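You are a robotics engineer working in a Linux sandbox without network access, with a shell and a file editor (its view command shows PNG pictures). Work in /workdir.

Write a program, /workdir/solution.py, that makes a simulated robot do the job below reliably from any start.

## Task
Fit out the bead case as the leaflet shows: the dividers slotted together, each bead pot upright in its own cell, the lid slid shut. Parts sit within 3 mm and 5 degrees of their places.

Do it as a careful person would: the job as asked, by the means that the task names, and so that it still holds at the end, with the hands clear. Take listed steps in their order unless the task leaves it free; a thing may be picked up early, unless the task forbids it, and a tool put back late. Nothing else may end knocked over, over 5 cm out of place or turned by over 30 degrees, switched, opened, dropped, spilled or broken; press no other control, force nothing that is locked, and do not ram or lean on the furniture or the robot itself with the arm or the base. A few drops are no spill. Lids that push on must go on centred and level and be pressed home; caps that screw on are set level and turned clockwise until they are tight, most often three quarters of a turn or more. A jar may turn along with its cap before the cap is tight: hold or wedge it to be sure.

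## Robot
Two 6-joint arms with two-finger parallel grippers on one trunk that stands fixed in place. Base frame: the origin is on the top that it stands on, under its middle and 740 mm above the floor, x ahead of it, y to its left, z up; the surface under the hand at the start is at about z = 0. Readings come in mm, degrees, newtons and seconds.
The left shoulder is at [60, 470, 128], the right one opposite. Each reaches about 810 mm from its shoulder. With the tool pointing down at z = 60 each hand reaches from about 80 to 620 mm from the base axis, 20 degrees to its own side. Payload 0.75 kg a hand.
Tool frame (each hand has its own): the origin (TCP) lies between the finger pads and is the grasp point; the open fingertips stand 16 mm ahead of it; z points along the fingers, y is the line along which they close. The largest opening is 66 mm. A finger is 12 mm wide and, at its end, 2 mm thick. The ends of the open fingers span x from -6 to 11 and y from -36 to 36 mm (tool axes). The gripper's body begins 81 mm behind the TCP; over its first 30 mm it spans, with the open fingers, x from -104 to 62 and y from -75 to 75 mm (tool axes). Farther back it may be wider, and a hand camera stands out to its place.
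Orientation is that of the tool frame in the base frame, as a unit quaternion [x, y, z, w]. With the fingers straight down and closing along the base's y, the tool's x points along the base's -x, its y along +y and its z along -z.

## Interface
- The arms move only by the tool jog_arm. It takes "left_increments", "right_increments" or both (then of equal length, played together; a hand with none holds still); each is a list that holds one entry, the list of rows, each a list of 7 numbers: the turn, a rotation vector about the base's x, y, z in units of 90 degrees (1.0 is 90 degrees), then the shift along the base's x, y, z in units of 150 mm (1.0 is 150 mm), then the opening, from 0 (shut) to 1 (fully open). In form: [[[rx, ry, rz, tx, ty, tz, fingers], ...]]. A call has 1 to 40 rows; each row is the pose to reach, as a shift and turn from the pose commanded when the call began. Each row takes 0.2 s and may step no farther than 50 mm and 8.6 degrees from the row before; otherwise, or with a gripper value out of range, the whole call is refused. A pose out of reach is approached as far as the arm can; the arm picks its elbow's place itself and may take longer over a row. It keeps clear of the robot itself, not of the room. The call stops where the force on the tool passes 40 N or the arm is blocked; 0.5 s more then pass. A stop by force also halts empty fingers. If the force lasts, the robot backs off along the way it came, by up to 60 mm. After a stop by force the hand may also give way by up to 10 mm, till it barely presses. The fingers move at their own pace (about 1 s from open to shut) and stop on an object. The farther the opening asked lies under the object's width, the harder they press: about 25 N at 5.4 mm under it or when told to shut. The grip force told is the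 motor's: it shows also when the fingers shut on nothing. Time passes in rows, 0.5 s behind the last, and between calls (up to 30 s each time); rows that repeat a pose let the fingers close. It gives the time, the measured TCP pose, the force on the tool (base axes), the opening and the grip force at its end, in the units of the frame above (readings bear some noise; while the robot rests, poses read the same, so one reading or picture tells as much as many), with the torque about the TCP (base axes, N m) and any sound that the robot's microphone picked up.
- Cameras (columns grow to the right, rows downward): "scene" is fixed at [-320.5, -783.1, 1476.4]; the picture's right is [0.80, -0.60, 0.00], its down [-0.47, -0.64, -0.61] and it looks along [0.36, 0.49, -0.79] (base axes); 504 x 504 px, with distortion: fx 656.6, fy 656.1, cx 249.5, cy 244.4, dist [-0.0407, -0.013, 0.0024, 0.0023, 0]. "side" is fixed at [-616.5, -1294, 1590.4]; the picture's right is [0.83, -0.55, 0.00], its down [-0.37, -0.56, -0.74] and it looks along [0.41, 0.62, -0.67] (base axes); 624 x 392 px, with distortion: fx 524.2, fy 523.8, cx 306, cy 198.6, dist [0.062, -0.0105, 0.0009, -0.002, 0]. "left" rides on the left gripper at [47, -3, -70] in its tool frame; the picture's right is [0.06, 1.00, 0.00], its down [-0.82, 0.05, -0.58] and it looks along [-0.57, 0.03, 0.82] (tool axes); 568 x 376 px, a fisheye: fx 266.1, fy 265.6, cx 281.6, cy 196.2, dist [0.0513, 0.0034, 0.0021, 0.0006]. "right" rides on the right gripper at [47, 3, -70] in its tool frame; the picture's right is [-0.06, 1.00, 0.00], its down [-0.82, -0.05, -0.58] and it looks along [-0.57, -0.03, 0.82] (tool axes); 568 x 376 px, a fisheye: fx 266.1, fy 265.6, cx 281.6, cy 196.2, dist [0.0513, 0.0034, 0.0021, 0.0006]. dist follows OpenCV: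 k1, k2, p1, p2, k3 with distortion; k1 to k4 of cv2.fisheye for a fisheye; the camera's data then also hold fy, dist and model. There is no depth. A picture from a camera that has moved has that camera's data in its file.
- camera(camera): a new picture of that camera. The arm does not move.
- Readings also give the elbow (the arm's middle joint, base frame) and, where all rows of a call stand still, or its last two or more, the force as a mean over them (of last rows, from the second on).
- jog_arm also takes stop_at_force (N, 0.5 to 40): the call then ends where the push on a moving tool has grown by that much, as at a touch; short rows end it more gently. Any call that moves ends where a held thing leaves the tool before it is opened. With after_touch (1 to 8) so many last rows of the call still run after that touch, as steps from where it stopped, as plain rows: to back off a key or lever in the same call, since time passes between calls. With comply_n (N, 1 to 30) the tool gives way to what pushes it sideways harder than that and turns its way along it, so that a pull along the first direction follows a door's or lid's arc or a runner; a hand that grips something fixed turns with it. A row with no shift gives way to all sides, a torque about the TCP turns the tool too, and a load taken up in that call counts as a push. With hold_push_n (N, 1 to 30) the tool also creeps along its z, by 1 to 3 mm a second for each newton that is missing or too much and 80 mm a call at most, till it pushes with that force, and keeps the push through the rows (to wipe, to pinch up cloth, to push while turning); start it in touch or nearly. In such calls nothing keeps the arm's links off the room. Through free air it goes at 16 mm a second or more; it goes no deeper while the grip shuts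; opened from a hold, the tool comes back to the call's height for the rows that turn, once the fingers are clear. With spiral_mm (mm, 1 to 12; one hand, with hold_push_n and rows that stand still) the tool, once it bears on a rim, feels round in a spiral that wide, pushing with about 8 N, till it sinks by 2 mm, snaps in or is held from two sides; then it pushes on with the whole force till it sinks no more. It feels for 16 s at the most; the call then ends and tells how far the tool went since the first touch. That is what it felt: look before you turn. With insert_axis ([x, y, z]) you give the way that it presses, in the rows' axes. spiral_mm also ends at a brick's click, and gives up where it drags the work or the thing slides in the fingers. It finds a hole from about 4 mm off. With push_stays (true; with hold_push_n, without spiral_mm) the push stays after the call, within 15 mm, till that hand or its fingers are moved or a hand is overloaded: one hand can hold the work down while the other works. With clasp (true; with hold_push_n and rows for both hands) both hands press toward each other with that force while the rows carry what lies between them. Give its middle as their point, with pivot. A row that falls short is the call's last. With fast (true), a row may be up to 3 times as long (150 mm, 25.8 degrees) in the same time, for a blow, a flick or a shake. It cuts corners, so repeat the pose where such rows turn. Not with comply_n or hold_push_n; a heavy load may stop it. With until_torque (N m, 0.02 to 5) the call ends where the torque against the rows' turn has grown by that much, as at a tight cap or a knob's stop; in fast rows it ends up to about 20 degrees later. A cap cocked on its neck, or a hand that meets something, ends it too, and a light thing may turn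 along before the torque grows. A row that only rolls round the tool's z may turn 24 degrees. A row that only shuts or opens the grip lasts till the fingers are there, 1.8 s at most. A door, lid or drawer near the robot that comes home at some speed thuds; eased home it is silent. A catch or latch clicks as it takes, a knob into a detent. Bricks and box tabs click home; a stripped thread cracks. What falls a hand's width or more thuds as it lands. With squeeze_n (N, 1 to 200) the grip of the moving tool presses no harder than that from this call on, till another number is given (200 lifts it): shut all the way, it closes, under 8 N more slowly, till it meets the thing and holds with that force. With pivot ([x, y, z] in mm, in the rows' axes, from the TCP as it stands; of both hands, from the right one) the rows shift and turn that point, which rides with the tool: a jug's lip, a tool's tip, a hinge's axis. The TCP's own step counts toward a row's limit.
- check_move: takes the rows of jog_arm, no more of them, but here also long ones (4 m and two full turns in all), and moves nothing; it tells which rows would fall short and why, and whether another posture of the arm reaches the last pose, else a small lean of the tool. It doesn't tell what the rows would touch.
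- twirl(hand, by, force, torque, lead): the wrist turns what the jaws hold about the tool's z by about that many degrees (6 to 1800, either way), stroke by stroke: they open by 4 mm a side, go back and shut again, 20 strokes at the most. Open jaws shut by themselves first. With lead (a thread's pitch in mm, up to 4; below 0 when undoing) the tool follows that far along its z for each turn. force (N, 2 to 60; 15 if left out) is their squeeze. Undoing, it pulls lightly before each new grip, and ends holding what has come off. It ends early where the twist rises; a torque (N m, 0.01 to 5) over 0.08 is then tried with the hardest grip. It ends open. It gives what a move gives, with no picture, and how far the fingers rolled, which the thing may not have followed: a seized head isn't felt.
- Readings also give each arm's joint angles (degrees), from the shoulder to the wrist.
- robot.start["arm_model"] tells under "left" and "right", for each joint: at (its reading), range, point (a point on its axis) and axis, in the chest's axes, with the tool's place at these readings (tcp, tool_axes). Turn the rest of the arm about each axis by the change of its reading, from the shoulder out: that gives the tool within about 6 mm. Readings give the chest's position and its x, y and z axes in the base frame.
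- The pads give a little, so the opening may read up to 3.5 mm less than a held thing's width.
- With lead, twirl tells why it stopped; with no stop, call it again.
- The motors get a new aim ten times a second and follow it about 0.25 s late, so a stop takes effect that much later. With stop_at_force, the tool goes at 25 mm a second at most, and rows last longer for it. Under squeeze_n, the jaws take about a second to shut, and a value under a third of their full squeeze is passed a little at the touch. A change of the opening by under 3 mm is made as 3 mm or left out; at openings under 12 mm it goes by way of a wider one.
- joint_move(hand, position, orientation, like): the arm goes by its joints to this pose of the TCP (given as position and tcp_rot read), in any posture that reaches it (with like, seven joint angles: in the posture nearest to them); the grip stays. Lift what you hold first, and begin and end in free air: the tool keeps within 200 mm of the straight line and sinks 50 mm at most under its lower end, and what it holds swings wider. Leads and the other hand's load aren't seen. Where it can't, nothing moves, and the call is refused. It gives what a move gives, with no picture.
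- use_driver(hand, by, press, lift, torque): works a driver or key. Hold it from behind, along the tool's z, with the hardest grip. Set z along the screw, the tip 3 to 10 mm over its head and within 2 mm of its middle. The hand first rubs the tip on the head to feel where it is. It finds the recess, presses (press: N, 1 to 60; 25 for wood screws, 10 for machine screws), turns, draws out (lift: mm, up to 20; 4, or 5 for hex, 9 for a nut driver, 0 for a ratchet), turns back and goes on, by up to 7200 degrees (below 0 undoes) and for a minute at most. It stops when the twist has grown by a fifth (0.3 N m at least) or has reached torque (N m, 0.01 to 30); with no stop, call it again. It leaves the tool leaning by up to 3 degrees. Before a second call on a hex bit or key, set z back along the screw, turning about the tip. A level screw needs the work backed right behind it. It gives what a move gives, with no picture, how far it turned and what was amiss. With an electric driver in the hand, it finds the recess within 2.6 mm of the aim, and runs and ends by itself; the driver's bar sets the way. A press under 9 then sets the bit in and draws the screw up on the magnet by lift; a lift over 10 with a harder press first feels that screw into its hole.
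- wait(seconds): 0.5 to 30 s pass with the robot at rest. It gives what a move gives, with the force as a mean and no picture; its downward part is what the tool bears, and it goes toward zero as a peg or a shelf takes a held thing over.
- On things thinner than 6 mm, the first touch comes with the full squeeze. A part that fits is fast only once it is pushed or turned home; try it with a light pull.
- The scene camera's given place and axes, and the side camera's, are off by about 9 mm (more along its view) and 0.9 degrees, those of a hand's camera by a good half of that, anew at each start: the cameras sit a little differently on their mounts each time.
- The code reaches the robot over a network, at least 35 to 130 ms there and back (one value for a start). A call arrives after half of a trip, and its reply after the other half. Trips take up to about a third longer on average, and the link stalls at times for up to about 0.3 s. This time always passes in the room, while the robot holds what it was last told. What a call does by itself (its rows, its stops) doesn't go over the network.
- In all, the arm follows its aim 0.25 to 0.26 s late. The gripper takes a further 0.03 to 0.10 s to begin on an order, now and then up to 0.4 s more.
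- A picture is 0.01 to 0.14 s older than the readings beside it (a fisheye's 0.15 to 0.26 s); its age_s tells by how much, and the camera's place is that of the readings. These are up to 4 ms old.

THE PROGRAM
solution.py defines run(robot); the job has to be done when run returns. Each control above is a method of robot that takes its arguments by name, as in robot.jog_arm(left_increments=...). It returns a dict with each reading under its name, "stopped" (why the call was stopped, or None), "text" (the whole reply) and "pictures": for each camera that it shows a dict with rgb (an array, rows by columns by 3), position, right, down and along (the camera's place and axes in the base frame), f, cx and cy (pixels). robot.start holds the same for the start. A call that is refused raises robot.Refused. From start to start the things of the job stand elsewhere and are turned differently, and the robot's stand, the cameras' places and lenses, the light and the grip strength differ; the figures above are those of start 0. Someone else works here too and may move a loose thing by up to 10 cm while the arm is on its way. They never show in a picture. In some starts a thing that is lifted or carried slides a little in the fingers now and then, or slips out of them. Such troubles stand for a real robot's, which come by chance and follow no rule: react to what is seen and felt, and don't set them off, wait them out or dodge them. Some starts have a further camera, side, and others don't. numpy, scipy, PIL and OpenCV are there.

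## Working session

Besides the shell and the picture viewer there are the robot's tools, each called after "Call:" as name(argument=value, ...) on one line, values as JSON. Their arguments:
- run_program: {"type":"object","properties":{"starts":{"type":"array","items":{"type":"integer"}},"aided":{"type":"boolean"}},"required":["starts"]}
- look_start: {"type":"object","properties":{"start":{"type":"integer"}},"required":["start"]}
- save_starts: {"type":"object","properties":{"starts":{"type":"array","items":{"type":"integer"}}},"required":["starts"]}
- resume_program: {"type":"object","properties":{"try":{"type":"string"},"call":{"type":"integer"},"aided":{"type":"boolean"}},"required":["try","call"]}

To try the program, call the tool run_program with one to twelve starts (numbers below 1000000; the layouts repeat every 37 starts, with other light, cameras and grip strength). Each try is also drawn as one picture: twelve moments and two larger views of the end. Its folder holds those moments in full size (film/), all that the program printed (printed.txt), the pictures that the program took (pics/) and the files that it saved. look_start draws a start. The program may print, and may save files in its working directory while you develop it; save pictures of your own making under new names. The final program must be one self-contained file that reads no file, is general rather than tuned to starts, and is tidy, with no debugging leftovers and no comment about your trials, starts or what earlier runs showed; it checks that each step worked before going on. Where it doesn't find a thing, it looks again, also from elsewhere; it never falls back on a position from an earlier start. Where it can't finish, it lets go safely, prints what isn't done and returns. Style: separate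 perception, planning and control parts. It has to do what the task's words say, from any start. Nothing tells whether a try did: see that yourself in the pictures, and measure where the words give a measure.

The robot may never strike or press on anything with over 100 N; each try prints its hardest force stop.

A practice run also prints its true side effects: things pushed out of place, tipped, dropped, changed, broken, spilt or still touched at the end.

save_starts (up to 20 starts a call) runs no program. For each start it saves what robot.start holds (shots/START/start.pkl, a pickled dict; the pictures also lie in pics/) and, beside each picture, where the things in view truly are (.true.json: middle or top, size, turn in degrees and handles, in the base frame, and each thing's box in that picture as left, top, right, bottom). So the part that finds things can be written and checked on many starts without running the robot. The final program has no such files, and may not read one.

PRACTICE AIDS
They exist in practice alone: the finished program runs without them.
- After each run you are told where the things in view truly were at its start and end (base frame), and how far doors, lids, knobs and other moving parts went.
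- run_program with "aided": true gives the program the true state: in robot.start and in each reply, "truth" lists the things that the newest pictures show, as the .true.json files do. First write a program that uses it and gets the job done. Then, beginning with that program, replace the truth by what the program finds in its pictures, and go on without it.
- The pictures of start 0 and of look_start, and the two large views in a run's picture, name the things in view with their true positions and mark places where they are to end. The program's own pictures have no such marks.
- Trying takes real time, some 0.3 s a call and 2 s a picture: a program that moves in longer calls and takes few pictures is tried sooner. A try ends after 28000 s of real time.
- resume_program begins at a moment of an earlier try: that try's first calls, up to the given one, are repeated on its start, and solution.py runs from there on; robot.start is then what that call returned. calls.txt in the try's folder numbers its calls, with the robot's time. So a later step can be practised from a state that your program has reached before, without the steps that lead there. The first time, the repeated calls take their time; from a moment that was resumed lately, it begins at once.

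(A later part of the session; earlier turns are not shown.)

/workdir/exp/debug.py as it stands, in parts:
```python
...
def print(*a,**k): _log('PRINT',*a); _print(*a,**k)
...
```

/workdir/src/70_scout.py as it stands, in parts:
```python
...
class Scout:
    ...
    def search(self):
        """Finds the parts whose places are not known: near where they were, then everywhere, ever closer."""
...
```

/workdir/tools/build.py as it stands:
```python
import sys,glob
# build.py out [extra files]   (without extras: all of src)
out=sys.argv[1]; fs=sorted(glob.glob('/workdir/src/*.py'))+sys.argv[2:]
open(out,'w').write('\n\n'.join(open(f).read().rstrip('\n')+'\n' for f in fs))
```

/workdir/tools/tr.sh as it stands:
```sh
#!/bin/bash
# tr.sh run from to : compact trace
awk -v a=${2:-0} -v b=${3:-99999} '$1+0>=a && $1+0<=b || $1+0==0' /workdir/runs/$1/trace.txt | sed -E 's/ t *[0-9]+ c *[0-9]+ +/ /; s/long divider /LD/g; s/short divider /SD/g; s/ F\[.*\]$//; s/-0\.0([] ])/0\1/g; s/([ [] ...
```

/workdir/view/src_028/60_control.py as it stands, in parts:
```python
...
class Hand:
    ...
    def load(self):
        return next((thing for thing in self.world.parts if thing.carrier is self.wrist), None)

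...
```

Call:
run_program(starts=[185,186,188,190,192,194,195,198,203,207,212,218], aided=true)

```text
start 185: the program ran to its end; ended at 1410 s after 552 calls; force stops 0; side effects: none; picture: runs/029_start185/film.png
truly, at the start (base frame, mm): long divider middle [367.0, -155.0, 26.0], turned -90.0 degrees; long divider middle [399.0, -155.0, 26.0], turned -90.0 degrees; short divider middle [431.0, -155.0, 26.0], turned -90.0 degrees; short divider middle [463.0, -155.0, 26.0], turned -90.0 degrees; red bead pot middle [340.0, 243.0, 32.0], turned 46.0 degrees; orange bead pot middle [134.0, 223.0, 20.0], turned 119.0 degrees; yellow bead pot middle [400.0, 345.0, 32.0], turned -151.0 degrees; green bead pot middle [244.0, 398.0, 32.0], turned 39.0 degrees; teal bead pot middle [305.0, 509.0, 18.0], turned -174.0 degrees; blue bead pot middle [181.0, 63.0, 32.0], turned -137.0 degrees; purple bead pot middle [443.0, 88.0, 32.0], turned 161.0 degrees; pink bead pot middle [436.0, 509.0, 18.0], turned -6.0 degrees; white bead pot middle [307.0, 377.0, 32.0], turned 73.0 degrees; sliding lid middle [257.0, -155.0, 31.0], turned -90.0 degrees; wooden bead case middle [305.0, 90.0, 41.0], turned -90.0 degrees; green project board middle [325.0, 60.0, 11.0], turned -90.0 degrees
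truly, at the end (base frame, mm): long divider middle [331.0, 92.0, 31.0], turned -90.0 degrees; long divider middle [279.0, 92.0, 31.0], turned -90.0 degrees; short divider middle [304.0, 122.0, 31.0], turned 0.0 degrees; short divider middle [305.0, 62.0, 31.0], turned 0.0 degrees; red bead pot middle [356.0, 151.0, 37.0], turned -73.0 degrees; orange bead pot middle [357.0, 92.0, 37.0], turned -166.0 degrees; yellow bead pot middle [357.0, 31.0, 37.0], turned -135.0 degrees; green bead pot middle [305.0, 151.0, 37.0], turned -35.0 degrees; teal bead pot middle [305.0, 92.0, 37.0], turned -86.0 degrees; blue bead pot middle [305.0, 32.0, 37.0], turned 179.0 degrees; purple bead pot middle [253.0, 151.0, 37.0], turned 57.0 degrees; pink bead pot middle [252.0, 91.0, 37.0], turned 101.0 degrees; white bead pot middle [253.0, 32.0, 37.0], turned 89.0 degrees; sliding lid middle [305.0, 87.0, 71.0], turned -90.0 degrees; wooden bead case middle [305.0, 92.0, 41.0], turned -90.0 degrees; brown tray middle [100.0, -655.0, 11.0], turned -90.0 degrees
Done.
real 3488 cpu 458 calls 552

start 186: the program ran to its end; ended at 1968 s after 675 calls; force stops 0; side effects: none; picture: runs/029_start186/film.png
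truly, at the start (base frame, mm): long divider middle [367.0, -255.0, 26.0], turned -90.0 degrees; long divider middle [399.0, -255.0, 26.0], turned -90.0 degrees; short divider middle [431.0, -255.0, 26.0], turned -90.0 degrees; short divider middle [463.0, -255.0, 26.0], turned -90.0 degrees; red bead pot middle [456.0, 79.0, 32.0], turned -43.0 degrees; orange bead pot middle [145.0, 29.0, 20.0], turned 140.0 degrees; yellow bead pot middle [342.0, 271.0, 32.0], turned 154.0 degrees; green bead pot middle [172.0, 169.0, 32.0], turned 103.0 degrees; teal bead pot middle [517.0, 217.0, 18.0], turned 88.0 degrees; blue bead pot middle [169.0, 275.0, 32.0], turned 61.0 degrees; purple bead pot middle [451.0, 147.0, 32.0], turned -101.0 degrees; pink bead pot middle [327.0, 359.0, 32.0], turned -54.0 degrees; white bead pot middle [406.0, 325.0, 32.0], turned -64.0 degrees; sliding lid middle [257.0, -255.0, 31.0], turned -90.0 degrees; wooden bead case middle [305.0, -10.0, 41.0], turned -90.0 degrees; green project board middle [325.0, -40.0, 11.0], turned -90.0 degrees
truly, at the end (base frame, mm): long divider middle [334.0, -4.0, 31.0], turned -90.0 degrees; long divider middle [282.0, -4.0, 31.0], turned -90.0 degrees; short divider middle [308.0, 26.0, 31.0], turned 180.0 degrees; short divider middle [308.0, -34.0, 31.0], turned 180.0 degrees; red bead pot middle [360.0, 55.0, 37.0], turned 122.0 degrees; orange bead pot middle [361.0, -4.0, 37.0], turned 170.0 degrees; yellow bead pot middle [361.0, -64.0, 37.0], turned 91.0 degrees; green bead pot middle [307.0, 55.0, 37.0], turned 88.0 degrees; teal bead pot middle [308.0, -4.0, 37.0], turned 144.0 degrees; blue bead pot middle [308.0, -64.0, 37.0], turned 106.0 degrees; purple bead pot middle [255.0,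 56.0, 37.0], turned -62.0 degrees; pink bead pot middle [256.0, -4.0, 37.0], turned -54.0 degrees; white bead pot middle [256.0, -64.0, 37.0], turned -50.0 degrees; sliding lid middle [308.0, -8.0, 71.0], turned -90.0 degrees
Trying the yellow pot again: the yellow pot is not in the fingers
Done.
real 4019 cpu 631 calls 675

start 188: the program ran to its end; ended at 1995 s after 686 calls; force stops 0; side effects: none; picture: runs/029_start188/film.png
truly, at the start (base frame, mm): long divider middle [367.0, -255.0, 26.0], turned -90.0 degrees; long divider middle [399.0, -255.0, 26.0], turned -90.0 degrees; short divider middle [431.0, -255.0, 26.0], turned -90.0 degrees; short divider middle [463.0, -255.0, 26.0], turned -90.0 degrees; red bead pot middle [366.0, 155.0, 32.0], turned -155.0 degrees; orange bead pot middle [167.0, 303.0, 32.0], turned -164.0 degrees; yellow bead pot middle [432.0, 348.0, 32.0], turned 68.0 degrees; green bead pot middle [275.0, 352.0, 32.0], turned 36.0 degrees; teal bead pot middle [362.0, 335.0, 32.0], turned 35.0 degrees; blue bead pot middle [205.0, 401.0, 18.0], turned 176.0 degrees; purple bead pot middle [449.0, -43.0, 32.0], turned 25.0 degrees; pink bead pot middle [477.0, 243.0, 32.0], turned 132.0 degrees; white bead pot middle [281.0, 249.0, 32.0], turned -54.0 degrees; sliding lid middle [257.0, -255.0, 31.0], turned -90.0 degrees; wooden bead case middle [305.0, -10.0, 41.0], turned -90.0 degrees; green project board middle [325.0, -40.0, 11.0], turned -90.0 degrees
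truly, at the end (base frame, mm): long divider middle [280.0, -6.0, 31.0], turned -90.0 degrees; long divider middle [332.0, -6.0, 31.0], turned -90.0 degrees; short divider middle [307.0, 24.0, 31.0], turned 180.0 degrees; short divider middle [306.0, -36.0, 31.0], turned 180.0 degrees; red bead pot middle [358.0, 53.0, 37.0], turned 71.0 degrees; orange bead pot middle [359.0, -6.0, 37.0], turned -116.0 degrees; yellow bead pot middle [359.0, -67.0, 37.0], turned 68.0 degrees; green bead pot middle [307.0, 53.0, 37.0], turned -24.0 degrees; teal bead pot middle [307.0, -6.0, 37.0], turned 35.0 degrees; blue bead pot middle [307.0, -66.0, 37.0], turned -71.0 degrees; purple bead pot middle [254.0, 54.0, 37.0], turned -156.0 degrees; pink bead pot middle [255.0, -7.0, 37.0], turned 147.0 degrees; white bead pot middle [255.0, -67.0, 37.0], turned -11.0 degrees; sliding lid middle [306.0, -10.0, 71.0], turned -90.0 degrees
Trying the red pot again: the place of the red pot is not known
Trying the orange pot again: the orange pot is not in the fingers
Trying the orange pot again: the orange pot is not in the fingers
Trying the orange pot again: the orange pot is not in the fingers
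Done.
real 4133 cpu 696 calls 686

start 190: the program ran to its end; ended at 1800 s after 665 calls; force stops 0; side effects: none; picture: runs/029_start190/film.png
truly, at the start (base frame, mm): long divider middle [367.0, -255.0, 26.0], turned -90.0 degrees; long divider middle [399.0, -255.0, 26.0], turned -90.0 degrees; short divider middle [431.0, -255.0, 26.0], turned -90.0 degrees; short divider middle [463.0, -255.0, 26.0], turned -90.0 degrees; red bead pot middle [410.0, 141.0, 32.0], turned 170.0 degrees; orange bead pot middle [119.0, 282.0, 18.0], turned -86.0 degrees; yellow bead pot middle [377.0, 269.0, 32.0], turned -119.0 degrees; green bead pot middle [244.0, 357.0, 32.0], turned -62.0 degrees; teal bead pot middle [467.0, 327.0, 32.0], turned 28.0 degrees; blue bead pot middle [118.0, -39.0, 18.0], turned 90.0 degrees; purple bead pot middle [448.0, 4.0, 32.0], turned 6.0 degrees; pink bead pot middle [467.0, 249.0, 32.0], turned -114.0 degrees; white bead pot middle [400.0, 333.0, 32.0], turned 49.0 degrees; sliding lid middle [257.0, -255.0, 31.0], turned -90.0 degrees; wooden bead case middle [305.0, -10.0, 41.0], turned -90.0 degrees; green project board middle [325.0, -40.0, 11.0], turned -90.0 degrees
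truly, at the end (base frame, mm): long divider middle [279.0, -7.0, 31.0], turned -90.0 degrees; long divider middle [331.0, -7.0, 31.0], turned -90.0 degrees; short divider middle [305.0, 23.0, 31.0], turned -180.0 degrees; short divider middle [306.0, -37.0, 31.0], turned -180.0 degrees; red bead pot middle [357.0, 52.0, 37.0], turned 66.0 degrees; orange bead pot middle [357.0, -8.0, 37.0], turned 20.0 degrees; yellow bead pot middle [358.0, -67.0, 37.0], turned -147.0 degrees; green bead pot middle [305.0, 52.0, 37.0], turned -121.0 degrees; teal bead pot middle [307.0, -9.0, 37.0], turned 14.0 degrees; blue bead pot middle [306.0, -67.0, 37.0], turned -160.0 degrees; purple bead pot middle [253.0, 53.0, 37.0], turned -113.0 degrees; pink bead pot middle [254.0, -7.0, 37.0], turned -98.0 degrees; white bead pot middle [255.0, -68.0, 37.0], turned 64.0 degrees; sliding lid middle [306.0, -11.0, 71.0], turned -90.0 degrees
Trying the orange pot again: the orange pot has been moved
Done.
real 3886 cpu 572 calls 665

start 192: the program ran to its end; ended at 1464 s after 555 calls; force stops 0; side effects: none; picture: runs/029_start192/film.png
truly, at the start (base frame, mm): long divider middle [367.0, -255.0, 26.0], turned -90.0 degrees; long divider middle [399.0, -255.0, 26.0], turned -90.0 degrees; short divider middle [431.0, -255.0, 26.0], turned -90.0 degrees; short divider middle [463.0, -255.0, 26.0], turned -90.0 degrees; red bead pot middle [317.0, 159.0, 32.0], turned 40.0 degrees; orange bead pot middle [140.0, 325.0, 20.0], turned -1.0 degrees; yellow bead pot middle [366.0, 228.0, 32.0], turned 95.0 degrees; green bead pot middle [246.0, 189.0, 32.0], turned 5.0 degrees; teal bead pot middle [341.0, 351.0, 32.0], turned -70.0 degrees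; blue bead pot middle [143.0, 246.0, 20.0], turned 95.0 degrees; purple bead pot middle [430.0, 131.0, 32.0], turned 178.0 degrees; pink bead pot middle [480.0, 270.0, 32.0], turned 171.0 degrees; white bead pot middle [404.0, 304.0, 32.0], turned -131.0 degrees; sliding lid middle [257.0, -255.0, 31.0], turned -90.0 degrees; wooden bead case middle [305.0, -10.0, 41.0], turned -90.0 degrees; green project board middle [325.0, -40.0, 11.0], turned -90.0 degrees
truly, at the end (base frame, mm): long divider middle [278.0, -13.0, 31.0], turned -90.0 degrees; long divider middle [330.0, -12.0, 31.0], turned -90.0 degrees; short divider middle [304.0, -42.0, 31.0], turned -180.0 degrees; short divider middle [304.0, 18.0, 31.0], turned -180.0 degrees; red bead pot middle [356.0, 47.0, 37.0], turned -64.0 degrees; orange bead pot middle [356.0, -13.0, 37.0], turned -120.0 degrees; yellow bead pot middle [356.0, -72.0, 37.0], turned -83.0 degrees; green bead pot middle [304.0, 46.0, 37.0], turned -23.0 degrees; teal bead pot middle [304.0, -13.0, 37.0], turned -83.0 degrees; blue bead pot middle [305.0, -73.0, 37.0], turned -112.0 degrees; purple bead pot middle [252.0, 47.0, 37.0], turned -165.0 degrees; pink bead pot middle [252.0, -13.0, 37.0], turned -172.0 degrees; white bead pot middle [252.0, -73.0, 37.0], turned -114.0 degrees; sliding lid middle [304.0, -17.0, 71.0], turned -90.0 degrees
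Trying the blue pot again: the place of the blue pot is not known
Done.
real 3584 cpu 479 calls 555

start 194: the program ran to its end; ended at 1749 s after 642 calls; force stops 0; side effects: none; picture: runs/029_start194/film.png
truly, at the start (base frame, mm): long divider middle [367.0, -255.0, 26.0], turned -90.0 degrees; long divider middle [399.0, -255.0, 26.0], turned -90.0 degrees; short divider middle [431.0, -255.0, 26.0], turned -90.0 degrees; short divider middle [463.0, -255.0, 26.0], turned -90.0 degrees; red bead pot middle [432.0, -90.0, 32.0], turned -177.0 degrees; orange bead pot middle [177.0, 400.0, 18.0], turned 4.0 degrees; yellow bead pot middle [332.0, 340.0, 32.0], turned -113.0 degrees; green bead pot middle [118.0, -123.0, 18.0], turned -87.0 degrees; teal bead pot middle [334.0, 231.0, 32.0], turned -35.0 degrees; blue bead pot middle [240.0, 294.0, 32.0], turned 118.0 degrees; purple bead pot middle [428.0, 72.0, 32.0], turned 178.0 degrees; pink bead pot middle [443.0, 251.0, 32.0], turned -126.0 degrees; white bead pot middle [452.0, 342.0, 32.0], turned -90.0 degrees; sliding lid middle [257.0, -255.0, 31.0], turned -90.0 degrees; wooden bead case middle [305.0, -10.0, 41.0], turned -90.0 degrees; green project board middle [325.0, -40.0, 11.0], turned -90.0 degrees
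truly, at the end (base frame, mm): long divider middle [280.0, -8.0, 31.0], turned -90.0 degrees; long divider middle [332.0, -8.0, 31.0], turned -90.0 degrees; short divider middle [306.0, 22.0, 31.0], turned -180.0 degrees; short divider middle [306.0, -38.0, 31.0], turned -180.0 degrees; red bead pot middle [359.0, 53.0, 37.0], turned -161.0 degrees; orange bead pot middle [359.0, -6.0, 37.0], turned 169.0 degrees; yellow bead pot middle [358.0, -69.0, 37.0], turned 88.0 degrees; green bead pot middle [305.0, 52.0, 37.0], turned 139.0 degrees; teal bead pot middle [306.0, -8.0, 37.0], turned -19.0 degrees; blue bead pot middle [306.0, -68.0, 37.0], turned 104.0 degrees; purple bead pot middle [255.0, 52.0, 37.0], turned -46.0 degrees; pink bead pot middle [255.0, -8.0, 37.0], turned -110.0 degrees; white bead pot middle [253.0, -68.0, 37.0], turned -73.0 degrees; sliding lid middle [306.0, -12.0, 71.0], turned -90.0 degrees
Trying the yellow pot again: the place of the yellow pot is not known
Done.
real 3893 cpu 581 calls 642

start 195: the program ran to its end; ended at 1467 s after 562 calls; force stops 0; side effects: none; picture: runs/029_start195/film.png
truly, at the start (base frame, mm): long divider middle [367.0, -155.0, 26.0], turned -90.0 degrees; long divider middle [399.0, -155.0, 26.0], turned -90.0 degrees; short divider middle [431.0, -155.0, 26.0], turned -90.0 degrees; short divider middle [463.0, -155.0, 26.0], turned -90.0 degrees; red bead pot middle [429.0, 139.0, 32.0], turned 92.0 degrees; orange bead pot middle [180.0, 163.0, 32.0], turned 140.0 degrees; yellow bead pot middle [389.0, 286.0, 32.0], turned 136.0 degrees; green bead pot middle [127.0, 252.0, 20.0], turned -93.0 degrees; teal bead pot middle [440.0, 407.0, 32.0], turned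 -52.0 degrees; blue bead pot middle [217.0, 267.0, 32.0], turned 2.0 degrees; purple bead pot middle [403.0, 225.0, 32.0], turned 96.0 degrees; pink bead pot middle [325.0, 506.0, 18.0], turned 0.0 degrees; white bead pot middle [305.0, 357.0, 32.0], turned -74.0 degrees; sliding lid middle [257.0, -155.0, 31.0], turned -90.0 degrees; wooden bead case middle [305.0, 90.0, 41.0], turned -90.0 degrees; green project board middle [325.0, 60.0, 11.0], turned -90.0 degrees
truly, at the end (base frame, mm): long divider middle [280.0, 90.0, 31.0], turned -90.0 degrees; long divider middle [332.0, 89.0, 31.0], turned -90.0 degrees; short divider middle [306.0, 60.0, 31.0], turned 0.0 degrees; short divider middle [307.0, 119.0, 31.0], turned 0.0 degrees; red bead pot middle [359.0, 149.0, 37.0], turned -28.0 degrees; orange bead pot middle [359.0, 89.0, 37.0], turned 169.0 degrees; yellow bead pot middle [358.0, 30.0, 37.0], turned 165.0 degrees; green bead pot middle [307.0, 148.0, 37.0], turned -92.0 degrees; teal bead pot middle [307.0, 89.0, 37.0], turned -66.0 degrees; blue bead pot middle [306.0, 30.0, 37.0], turned 2.0 degrees; purple bead pot middle [255.0, 150.0, 37.0], turned 66.0 degrees; pink bead pot middle [253.0, 90.0, 37.0], turned 33.0 degrees; white bead pot middle [253.0, 30.0, 37.0], turned -44.0 degrees; sliding lid middle [306.0, 85.0, 71.0], turned -90.0 degrees; wooden bead case middle [306.0, 89.0, 41.0], turned -90.0 degrees; brown tray middle [100.0, -655.0, 11.0], turned -90.0 degrees
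Trying the teal pot again: something has been moved
Done.
real 3619 cpu 486 calls 562

start 198: the program ran to its end; ended at 1672 s after 592 calls; force stops 0; side effects: none; picture: runs/029_start198/film.png
truly, at the start (base frame, mm): long divider middle [367.0, -255.0, 26.0], turned -90.0 degrees; long divider middle [399.0, -255.0, 26.0], turned -90.0 degrees; short divider middle [431.0, -255.0, 26.0], turned -90.0 degrees; short divider middle [463.0, -255.0, 26.0], turned -90.0 degrees; red bead pot middle [446.0, -53.0, 32.0], turned -61.0 degrees; orange bead pot middle [136.0, 186.0, 20.0], turned -17.0 degrees; yellow bead pot middle [303.0, 211.0, 32.0], turned 16.0 degrees; green bead pot middle [124.0, -96.0, 18.0], turned 93.0 degrees; teal bead pot middle [376.0, 352.0, 32.0], turned 119.0 degrees; blue bead pot middle [117.0, 123.0, 18.0], turned -91.0 degrees; purple bead pot middle [456.0, -117.0, 32.0], turned -174.0 degrees; pink bead pot middle [389.0, 288.0, 32.0], turned 142.0 degrees; white bead pot middle [469.0, 249.0, 32.0], turned 131.0 degrees; sliding lid middle [257.0, -255.0, 31.0], turned -90.0 degrees; wooden bead case middle [305.0, -10.0, 41.0], turned -90.0 degrees; green project board middle [325.0, -40.0, 11.0], turned -90.0 degrees
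truly, at the end (base frame, mm): long divider middle [279.0, -11.0, 31.0], turned -90.0 degrees; long divider middle [331.0, -11.0, 31.0], turned -90.0 degrees; short divider middle [305.0, 19.0, 31.0], turned 180.0 degrees; short divider middle [305.0, -41.0, 31.0], turned 180.0 degrees; red bead pot middle [358.0, 49.0, 37.0], turned -76.0 degrees; orange bead pot middle [358.0, -12.0, 37.0], turned 59.0 degrees; yellow bead pot middle [358.0, -71.0, 37.0], turned -149.0 degrees; green bead pot middle [305.0, 49.0, 37.0], turned -35.0 degrees; teal bead pot middle [305.0, -11.0, 37.0], turned 89.0 degrees; blue bead pot middle [304.0, -72.0, 37.0], turned -12.0 degrees; purple bead pot middle [254.0, 49.0, 37.0], turned -158.0 degrees; pink bead pot middle [253.0, -12.0, 37.0], turned 157.0 degrees; white bead pot middle [254.0, -71.0, 37.0], turned 146.0 degrees; sliding lid middle [305.0, -15.0, 71.0], turned -90.0 degrees
Trying the orange pot again: the place of the orange pot is not known
Done.
real 3808 cpu 563 calls 592

start 203: the program ran to its end; ended at 1478 s after 576 calls; force stops 0; side effects: none; picture: runs/029_start203/film.png
truly, at the start (base frame, mm): long divider middle [367.0, -155.0, 26.0], turned -90.0 degrees; long divider middle [399.0, -155.0, 26.0], turned -90.0 degrees; short divider middle [431.0, -155.0, 26.0], turned -90.0 degrees; short divider middle [463.0, -155.0, 26.0], turned -90.0 degrees; red bead pot middle [333.0, 234.0, 32.0], turned -69.0 degrees; orange bead pot middle [190.0, 380.0, 32.0], turned 57.0 degrees; yellow bead pot middle [465.0, 424.0, 32.0], turned 48.0 degrees; green bead pot middle [131.0, 196.0, 20.0], turned 116.0 degrees; teal bead pot middle [402.0, 505.0, 18.0], turned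 177.0 degrees; blue bead pot middle [178.0, 309.0, 32.0], turned -124.0 degrees; purple bead pot middle [460.0, 11.0, 32.0], turned 19.0 degrees; pink bead pot middle [405.0, 316.0, 32.0], turned 81.0 degrees; white bead pot middle [323.0, 335.0, 32.0], turned -99.0 degrees; sliding lid middle [257.0, -155.0, 31.0], turned -90.0 degrees; wooden bead case middle [305.0, 90.0, 41.0], turned -90.0 degrees; green project board middle [325.0, 60.0, 11.0], turned -90.0 degrees
truly, at the end (base frame, mm): long divider middle [331.0, 90.0, 31.0], turned -90.0 degrees; long divider middle [279.0, 90.0, 31.0], turned -90.0 degrees; short divider middle [305.0, 120.0, 31.0], turned 0.0 degrees; short divider middle [305.0, 61.0, 31.0], turned 0.0 degrees; red bead pot middle [358.0, 150.0, 37.0], turned -158.0 degrees; orange bead pot middle [358.0, 90.0, 37.0], turned 88.0 degrees; yellow bead pot middle [357.0, 31.0, 37.0], turned 49.0 degrees; green bead pot middle [306.0, 149.0, 37.0], turned 116.0 degrees; teal bead pot middle [305.0, 90.0, 37.0], turned -99.0 degrees; blue bead pot middle [305.0, 29.0, 37.0], turned -123.0 degrees; purple bead pot middle [253.0, 151.0, 37.0], turned -161.0 degrees; pink bead pot middle [253.0, 89.0, 37.0], turned 97.0 degrees; white bead pot middle [254.0, 30.0, 37.0], turned -84.0 degrees; sliding lid middle [305.0, 86.0, 71.0], turned -90.0 degrees; wooden bead case middle [305.0, 90.0, 41.0], turned -90.0 degrees; brown tray middle [100.0, -655.0, 11.0], turned -90.0 degrees
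Trying the teal pot again: the place of the teal pot is not known
Done.
real 3458 cpu 455 calls 576

start 207: the program ran to its end; ended at 1427 s after 525 calls; force stops 0; side effects: none; picture: runs/029_start207/film.png
truly, at the start (base frame, mm): long divider middle [367.0, -255.0, 26.0], turned -90.0 degrees; long divider middle [399.0, -255.0, 26.0], turned -90.0 degrees; short divider middle [431.0, -255.0, 26.0], turned -90.0 degrees; short divider middle [463.0, -255.0, 26.0], turned -90.0 degrees; red bead pot middle [421.0, -6.0, 32.0], turned -179.0 degrees; orange bead pot middle [147.0, 174.0, 20.0], turned -65.0 degrees; yellow bead pot middle [479.0, 302.0, 32.0], turned -177.0 degrees; green bead pot middle [244.0, 299.0, 32.0], turned -144.0 degrees; teal bead pot middle [381.0, 327.0, 32.0], turned 170.0 degrees; blue bead pot middle [140.0, -81.0, 20.0], turned -9.0 degrees; purple bead pot middle [443.0, 132.0, 32.0], turned 153.0 degrees; pink bead pot middle [307.0, 215.0, 32.0], turned 73.0 degrees; white bead pot middle [312.0, 399.0, 18.0], turned 1.0 degrees; sliding lid middle [257.0, -255.0, 31.0], turned -90.0 degrees; wooden bead case middle [305.0, -10.0, 41.0], turned -90.0 degrees; green project board middle [325.0, -40.0, 11.0], turned -90.0 degrees
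truly, at the end (base frame, mm): long divider middle [279.0, -10.0, 31.0], turned -90.0 degrees; long divider middle [331.0, -10.0, 31.0], turned -90.0 degrees; short divider middle [306.0, 20.0, 31.0], turned -180.0 degrees; short divider middle [306.0, -40.0, 31.0], turned -180.0 degrees; red bead pot middle [356.0, 50.0, 37.0], turned -148.0 degrees; orange bead pot middle [356.0, -10.0, 37.0], turned -169.0 degrees; yellow bead pot middle [358.0, -70.0, 37.0], turned 168.0 degrees; green bead pot middle [306.0, 49.0, 37.0], turned 172.0 degrees; teal bead pot middle [307.0, -10.0, 37.0], turned 156.0 degrees; blue bead pot middle [306.0, -69.0, 37.0], turned -8.0 degrees; purple bead pot middle [254.0, 50.0, 37.0], turned -161.0 degrees; pink bead pot middle [254.0, -11.0, 37.0], turned 104.0 degrees; white bead pot middle [254.0, -71.0, 37.0], turned 57.0 degrees; sliding lid middle [306.0, -14.0, 71.0], turned -90.0 degrees
Done.
real 3536 cpu 477 calls 525

start 212: the program ran to its end; ended at 1702 s after 694 calls; force stops 0; side effects: none; picture: runs/029_start212/film.png
truly, at the start (base frame, mm): long divider middle [367.0, -155.0, 26.0], turned -90.0 degrees; long divider middle [399.0, -155.0, 26.0], turned -90.0 degrees; short divider middle [431.0, -155.0, 26.0], turned -90.0 degrees; short divider middle [463.0, -155.0, 26.0], turned -90.0 degrees; red bead pot middle [467.0, 164.0, 32.0], turned -179.0 degrees; orange bead pot middle [188.0, 409.0, 32.0], turned 35.0 degrees; yellow bead pot middle [460.0, 370.0, 32.0], turned 81.0 degrees; green bead pot middle [244.0, 226.0, 32.0], turned -134.0 degrees; teal bead pot middle [373.0, 500.0, 18.0], turned -3.0 degrees; blue bead pot middle [130.0, 51.0, 18.0], turned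 90.0 degrees; purple bead pot middle [462.0, 32.0, 32.0], turned -39.0 degrees; pink bead pot middle [296.0, 443.0, 32.0], turned -150.0 degrees; white bead pot middle [280.0, 293.0, 32.0], turned -2.0 degrees; sliding lid middle [257.0, -155.0, 31.0], turned -90.0 degrees; wooden bead case middle [305.0, 90.0, 41.0], turned -90.0 degrees; green project board middle [325.0, 60.0, 11.0], turned -90.0 degrees
truly, at the end (base frame, mm): long divider middle [330.0, 92.0, 31.0], turned -90.0 degrees; long divider middle [277.0, 92.0, 31.0], turned -90.0 degrees; short divider middle [304.0, 122.0, 31.0], turned 0.0 degrees; short divider middle [303.0, 62.0, 31.0], turned 0.0 degrees; red bead pot middle [355.0, 152.0, 37.0], turned -15.0 degrees; orange bead pot middle [356.0, 91.0, 37.0], turned 50.0 degrees; yellow bead pot middle [355.0, 32.0, 37.0], turned 80.0 degrees; green bead pot middle [304.0, 151.0, 37.0], turned -149.0 degrees; teal bead pot middle [302.0, 92.0, 37.0], turned 34.0 degrees; blue bead pot middle [303.0, 32.0, 37.0], turned -125.0 degrees; purple bead pot middle [252.0, 152.0, 37.0], turned 170.0 degrees; pink bead pot middle [252.0, 92.0, 37.0], turned -165.0 degrees; white bead pot middle [251.0, 32.0, 37.0], turned 28.0 degrees; sliding lid middle [304.0, 88.0, 71.0], turned -90.0 degrees; wooden bead case middle [303.0, 92.0, 41.0], turned -90.0 degrees; brown tray middle [100.0, -655.0, 11.0], turned -90.0 degrees
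Trying the teal pot again: the place of the teal pot is not known
Done.
real 3759 cpu 518 calls 694

start 218: the program ran to its end; ended at 1468 s after 527 calls; force stops 0; side effects: none; picture: runs/029_start218/film.png
truly, at the start (base frame, mm): long divider middle [367.0, -255.0, 26.0], turned -90.0 degrees; long divider middle [399.0, -255.0, 26.0], turned -90.0 degrees; short divider middle [431.0, -255.0, 26.0], turned -90.0 degrees; short divider middle [463.0, -255.0, 26.0], turned -90.0 degrees; red bead pot middle [390.0, 136.0, 32.0], turned 146.0 degrees; orange bead pot middle [191.0, 317.0, 32.0], turned -95.0 degrees; yellow bead pot middle [411.0, 272.0, 32.0], turned 54.0 degrees; green bead pot middle [145.0, 89.0, 20.0], turned 35.0 degrees; teal bead pot middle [517.0, 289.0, 18.0], turned 88.0 degrees; blue bead pot middle [188.0, 218.0, 32.0], turned -168.0 degrees; purple bead pot middle [463.0, 14.0, 32.0], turned -105.0 degrees; pink bead pot middle [363.0, 408.0, 18.0], turned -179.0 degrees; white bead pot middle [349.0, 293.0, 32.0], turned 96.0 degrees; sliding lid middle [257.0, -255.0, 31.0], turned -90.0 degrees; wooden bead case middle [305.0, -10.0, 41.0], turned -90.0 degrees; green project board middle [325.0, -40.0, 11.0], turned -90.0 degrees
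truly, at the end (base frame, mm): long divider middle [279.0, -11.0, 31.0], turned -90.0 degrees; long divider middle [331.0, -11.0, 31.0], turned -90.0 degrees; short divider middle [305.0, 19.0, 31.0], turned -180.0 degrees; short divider middle [305.0, -40.0, 31.0], turned -180.0 degrees; red bead pot middle [357.0, 50.0, 37.0], turned 57.0 degrees; orange bead pot middle [357.0, -11.0, 37.0], turned 130.0 degrees; yellow bead pot middle [357.0, -72.0, 37.0], turned 54.0 degrees; green bead pot middle [306.0, 48.0, 37.0], turned 21.0 degrees; teal bead pot middle [305.0, -10.0, 37.0], turned 94.0 degrees; blue bead pot middle [306.0, -72.0, 37.0], turned -166.0 degrees; purple bead pot middle [253.0, 48.0, 37.0], turned 76.0 degrees; pink bead pot middle [254.0, -12.0, 37.0], turned -4.0 degrees; white bead pot middle [254.0, -72.0, 37.0], turned 112.0 degrees; sliding lid middle [306.0, -15.0, 71.0], turned -90.0 degrees
Done.
real 3619 cpu 494 calls 527
```

```bash
cd /workdir; cp -r src view/src_029; cat > tools/t_case.py <<'E'
import pickle,sys,glob,re,numpy as np
for run in sorted(glob.glob('runs/%s*'%sys.argv[1])):
    log=pickle.load(open(run+'/log.pkl','rb')); last=None; out=[]
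    fits=[(int(l.split()[0]),l.split('FIT')[1].strip().replace(' divider ','').replace(' pot','')) for l in open(run+'/trace.txt') if '=== FIT' in l]
    for k,(n,a,r) in enumerate(log):
        c=[x for x in (r.get('truth') or []) if 'bead case' in x['name'] and x['centre'][2]<80]
        if c and n=='camera':
            p=np.array(c[0]['centre'][:2])
            if last is not None and (p!=last).any(): out.append('%d:%s(%d,%d)'%(k,([f for j,f in fits if j<=k] or ['-'])[-1],*(p-last)))
            last=p
    print(run[5:].replace('_start',':'),*out)
E
python3 tools/t_case.py 029; python3 tools/t_case.py 028; tools/tr.sh 029_start188 275 400 | grep -E "orange|PRINT|STOP|fingers|SOUND|ROUTE" | cut -c1-165
```

```text
029:185 181:short1(0,-1) 184:short1(-1,0) 207:short1(0,1) 231:short1(0,1) 541:lid(1,1)
029:186 139:long1(0,1) 142:long1(1,1) 150:long1(0,1) 180:long2(0,1) 184:long2(0,-1) 188:long2(1,1) 191:long2(0,1) 245:short1(0,1) 419:yellow(1,0) 649:lid(0,-1) 661:lid(0,1)
029:188 130:long1(0,1) 172:long2(0,1) 221:short1(0,1) 267:short2(1,0) 270:short2(0,1)
029:190 92:long1(0,1) 113:long1(0,1) 211:short1(0,-1) 254:short2(0,1) 257:short2(0,1) 649:lid(0,-1) 652:lid(0,1)
029:192 147:long2(0,-1) 150:long2(-1,-1) 197:short1(-1,-1) 244:short2(0,1) 445:pink(1,0) 536:lid(0,-1)
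029:194 88:long1(0,1) 163:long2(1,1) 201:short1(-1,0) 210:short1(1,0) 241:short2(-1,0) 256:short2(1,0) 259:short2(-1,0) 625:lid(1,0) 629:lid(-1,0) 631:lid(1,0)
029:195 87:long1(0,-1) 248:short1(1,0) 294:short2(-1,0) 298:short2(1,0)
029:198 139:long2(0,-1)
029:203 138:long2(0,1) 144:long2(0,-1) 235:short1(0,1) 274:short2(-1,-1) 277:short2(0,-1) 281:short2(0,1) 564:lid(1,0)
029:207 108:long1(0,1) 149:long2(0,-1)
029:212 98:long1(-1,-1) 104:long1(1,0) 131:long2(-1,1) 204:short1(0,-1) 227:short1(0,1) 249:short1(-1,0) 252:short1(0,1) 306:short2(0,1)
029:218 180:short1(0,-1)
028:150 128:long2(0,1) 131:long2(0,-1) 181:short1(0,-1) 546:lid(0,1)
028:151
028:152 88:long1(0,1) 141:long2(0,-1)
028:154 97:long1(0,1) 139:long2(0,-1) 195:short1(0,-1) 203:short1(0,1) 547:lid(1,1) 558:lid(0,1) 587:lid(0,-1)
028:156 91:long1(0,1) 143:long2(0,-1) 636:lid(1,0)
028:161
028:162 195:short1(0,-1) 247:short2(0,1) 522:lid(0,-1) 525:lid(0,1)
028:163
028:168 97:long1(0,-1) 140:long2(0,1)
028:169 228:short2(0,1) 480:lid(1,0)
028:171 261:short2(0,-1)
028:173 96:long1(0,1) 204:short1(1,0) 548:lid(0,2)
278 ROUTE red pot left grip[-0.21 -0.09 -0.97] take(c0.00 gap58 room19.5) to[358 52 37] lean0 leave(c0.50 gap41 room2.0)
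283 PRINT Trying the red pot again: the place of the red pot is not known
294 ROUTE red pot left grip[-0.21 -0.09 -0.97] take(c0.03 gap58 room13.1) to[358 51 37] lean0 leave(c0.50 gap41 room2.0)
300 fingers 0 -> 34.7
312 fingers 41 -> 40.6
314 === FIT orange pot
315 ROUTE orange pot left grip[0.00 -0.09 -1.00] take(c0.01 gap58 room30.8) to[357 -9 37] lean0 leave(c0.19 gap46 room5.5)
317 see orange pot 0.76 l0.76 [-140.1 309.6 20.3] ax[-0.1 0] TRUE[-139 309 20] yaw-74 tilt0
320 see orange pot 0.66 l0.66,l0.66 [-140.1 309.5 20.4] ax[-0.1 -0.1] TRUE[-139 309 20] yaw-74 tilt0
322 fingers 0 -> 34.7
323 STOPPED stopped in row 7 (left hand): the held thing left the tool; the commanded pose is now the measured one
324 PRINT Trying the orange pot again: the orange pot is not in the fingers
325 fingers 14 -> 14.0
337 adopt orange pot 0.66 124 [-186.9 320.1 4.7] ax[-57.0 6.1]
339 adopt orange pot 0.66 2 [-186.7 320.6 5.7] ax[-57.1 4.9]
349 ROUTE orange pot left grip[0.00 -1.00 -0.00] take(c0.04 gap62 room11.6) to[370 184 30] lean90 leave(c0.04 gap50 room15.8)
351 see orange pot 0.55 l0.55,l0.55 [-186.5 321.0 4.3] ax[-57.1 4.4] TRUE[-185 320 6] yaw-5 tilt90
353 see orange pot 0.49 l0.49,l0.49 [-186.7 321.0 4.0] ax[-57.1 4.7] TRUE[-185 320 6] yaw-5 tilt90
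355 fingers 0 -> 38.9
358 see orange pot 0.47 l0.47,l0.50,l0.51 [64.1 193.0 86.5] ax[-57.3 -0.1] TRUE[64 193 88] yaw-1 tilt89
360 see orange pot 0.46 l0.46,l0.52,l0.52 [63.2 192.7 47.9] ax[-57.3 -0.4] TRUE[63 192 50] yaw-1 tilt89
363 fingers 50 -> 49.8
365 see orange pot 0.60 l0.60,l0.60 [61.8 193.2 16.3] ax[-57.3 0.5] TRUE[63 193 18] yaw0 tilt90
367 adopt orange pot 0.69 2 [63.6 194.0 16.0] ax[-57.3 -0.3]
367 ROUTE orange pot left grip[-0.71 0.00 -0.71] take(c0.25 gap58 room10.2) to[357 -9 37] lean0 leave(c0.41 gap46 room2.7)
369 see orange pot 0.64 l0.57,l0.64 [61.7 193.7 17.5] ax[-57.3 0.5] TRUE[63 193 18] yaw0 tilt90
371 see orange pot 0.67 l0.67,l0.68 [61.9 194.2 17.6] ax[-57.3 -0.1] TRUE[63 193 18] yaw0 tilt90
373 fingers 0 -> 34.2
374 STOPPED stopped in row 8 (left hand): the held thing left the tool; the commanded pose is now the measured one
375 PRINT Trying the orange pot again: the orange pot is not in the fingers
376 fingers 14 -> 14.0
385 adopt orange pot 0.71 144 [62.4 199.1 18.4] ax[-2.4 0]
385 ROUTE orange pot left grip[0.00 -0.09 -1.00] take(c0.00 gap58 room30.2) to[357 -9 37] lean0 leave(c0.19 gap46 room5.5)
387 see orange pot 0.77 l0.77 [62.4 198.7 18.9] ax[-2.3 0.1] TRUE[62 198 20] yaw-58 tilt0
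389 see orange pot 0.61 l0.61,l0.62 [62.4 198.8 19.1] ax[-2.1 -0.1] TRUE[62 198 20] yaw-58 tilt0
392 fingers 0 -> 34.2
393 STOPPED stopped in row 6 (left hand): the held thing left the tool; the commanded pose is now the measured one
394 PRINT Trying the orange pot again: the orange pot is not in the fingers
395 fingers 14 -> 14.0
```

```bash
cd /workdir && cat > tools/t_acc.py <<'E'
import pickle,sys,glob,re,numpy as np
np.set_printoptions(precision=2,suppress=True,linewidth=170)
names='red orange yellow green teal blue purple pink white'.split(); cells=np.array([(x,y) for x in(52,0,-52) for y in(60,0,-60)])
E=[];T=[];S=[]
for run in sorted(sum((glob.glob('runs/%s*'%a) for a in sys.argv[1:]),[])):
    if 'Done.' not in open(run+'/printed.txt').read(): continue
    est={}
    for l in open(run+'/trace.txt'):
        m=re.search(r'see (\w+) pot (\S+) \S+ \[(\S+) (\S+) (\S+)\] ax',l)
        if m: est[m.group(1)]=(float(m.group(3)),float(m.group(4)))
    log=pickle.load(open(run+'/log.pkl','rb')); lid=max(int(l.split()[0]) for l in open(run+'/trace.txt') if 'FIT lid' in l); rel={n:[] for n in names}
    for k,(n,a,r) in enumerate(log):
        tr=r.get('truth') or []
        if k>=lid-2 and n=='camera':
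            c=[x for x in tr if 'bead case' in x['name'] and x['centre'][2]<80]; d=[x['centre'][:2] for x in tr if 'divider' in x['name']]
            if c and len(d)==4:
                ctr=(np.array(c[0]['centre'][:2])+np.sum(d,0))/5
                for x in tr:
                    if 'pot' in x['name']: rel[x['name'].split()[0]].append(np.array(x['centre'][:2])-ctr)
    if not all(rel.values()): print(run,'missing',[n for n in names if not rel[n]]); continue
    t=np.array([np.mean(rel[n],0) for n in names])-cells; e=np.array([est[n] for n in names])-cells; T.append(t); S.append(e); E.append(e-t)
    d=np.linalg.norm(t,axis=1); k=d.argmax()
    if d[k]>1.9: print(run[5:],names[k],'true',t[k],'%.1f'%d[k],'est',e[k])
E,T,S=map(np.array,(E,T,S)); print(len(E),'est-true mean',E.mean((0,1)),'sd',E.std((0,1))); print('per pot\n',E.mean(0).T); print('true mean',T.mean((0,1)),'sd',T.std((0,1)),'\n',T.mean(0).T); print('true dist pct',np.percentile(np.linalg.norm(T,axis=2),[50,90,99,100]),'est',np.percentile(np.linalg.norm(S,axis=2),[50,90,99,100]))
E
python3 tools/t_acc.py 026 027 028 029
```

```text
026_start100 purple true [ 1.11 -2.  ] 2.3 est [ 0.4 -1.4]
026_start102 purple true [1.87 0.81] 2.0 est [0.7 0.4]
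026_start93 green true [ 0.56 -2.  ] 2.1 est [ 0.1 -1.3]
028_start152 yellow true [1.92 1.23] 2.3 est [1.2 1. ]
028_start154 purple true [-1.79  0.86] 2.0 est [-1.2  1.1]
028_start162 red true [-0.12 -1.95] 2.0 est [ 0.  -1.5]
028_start163 white true [ 2.12 -0.07] 2.1 est [ 1.2 -0.4]
028_start169 white true [-0.69 -1.9 ] 2.0 est [ 0.6 -0.7]
029_start188 green true [ 0.98 -1.83] 2.1 est [ 0.2 -1. ]
029_start190 teal true [ 1.97 -1.45] 2.4 est [ 1.  -1.3]
029_start194 orange true [1.14 2.  ] 2.3 est [0.8 1.4]
40 est-true mean [-0.37 -0.03] sd [0.49 0.38]
per pot
 [[-0.37 -0.51 -0.66 -0.32 -0.47 -0.45 -0.13 -0.19 -0.21]
 [-0.14 -0.14  0.05  0.05 -0.05  0.1  -0.05 -0.09  0.04]]
true mean [ 0.39 -0.25] sd [0.66 0.65] 
 [[ 0.16  0.57  0.6   0.35  0.5   0.32  0.23  0.39  0.39]
 [-0.24 -0.06 -0.09 -0.6  -0.3  -0.1  -0.1  -0.33 -0.4 ]]
true dist pct [0.98 1.45 2.22 2.44] est [0.72 1.41 1.94 2.6 ]
```

```bash
cd /workdir && python3 tools/build.py solution.py && wc -l solution.py && python3 -m py_compile solution.py && echo ok && diff -rq src view/src_029; python3 -m pyflakes solution.py 2>&1 | head
```

```text
2252 solution.py
ok
python3.13: No module named pyflakes
```

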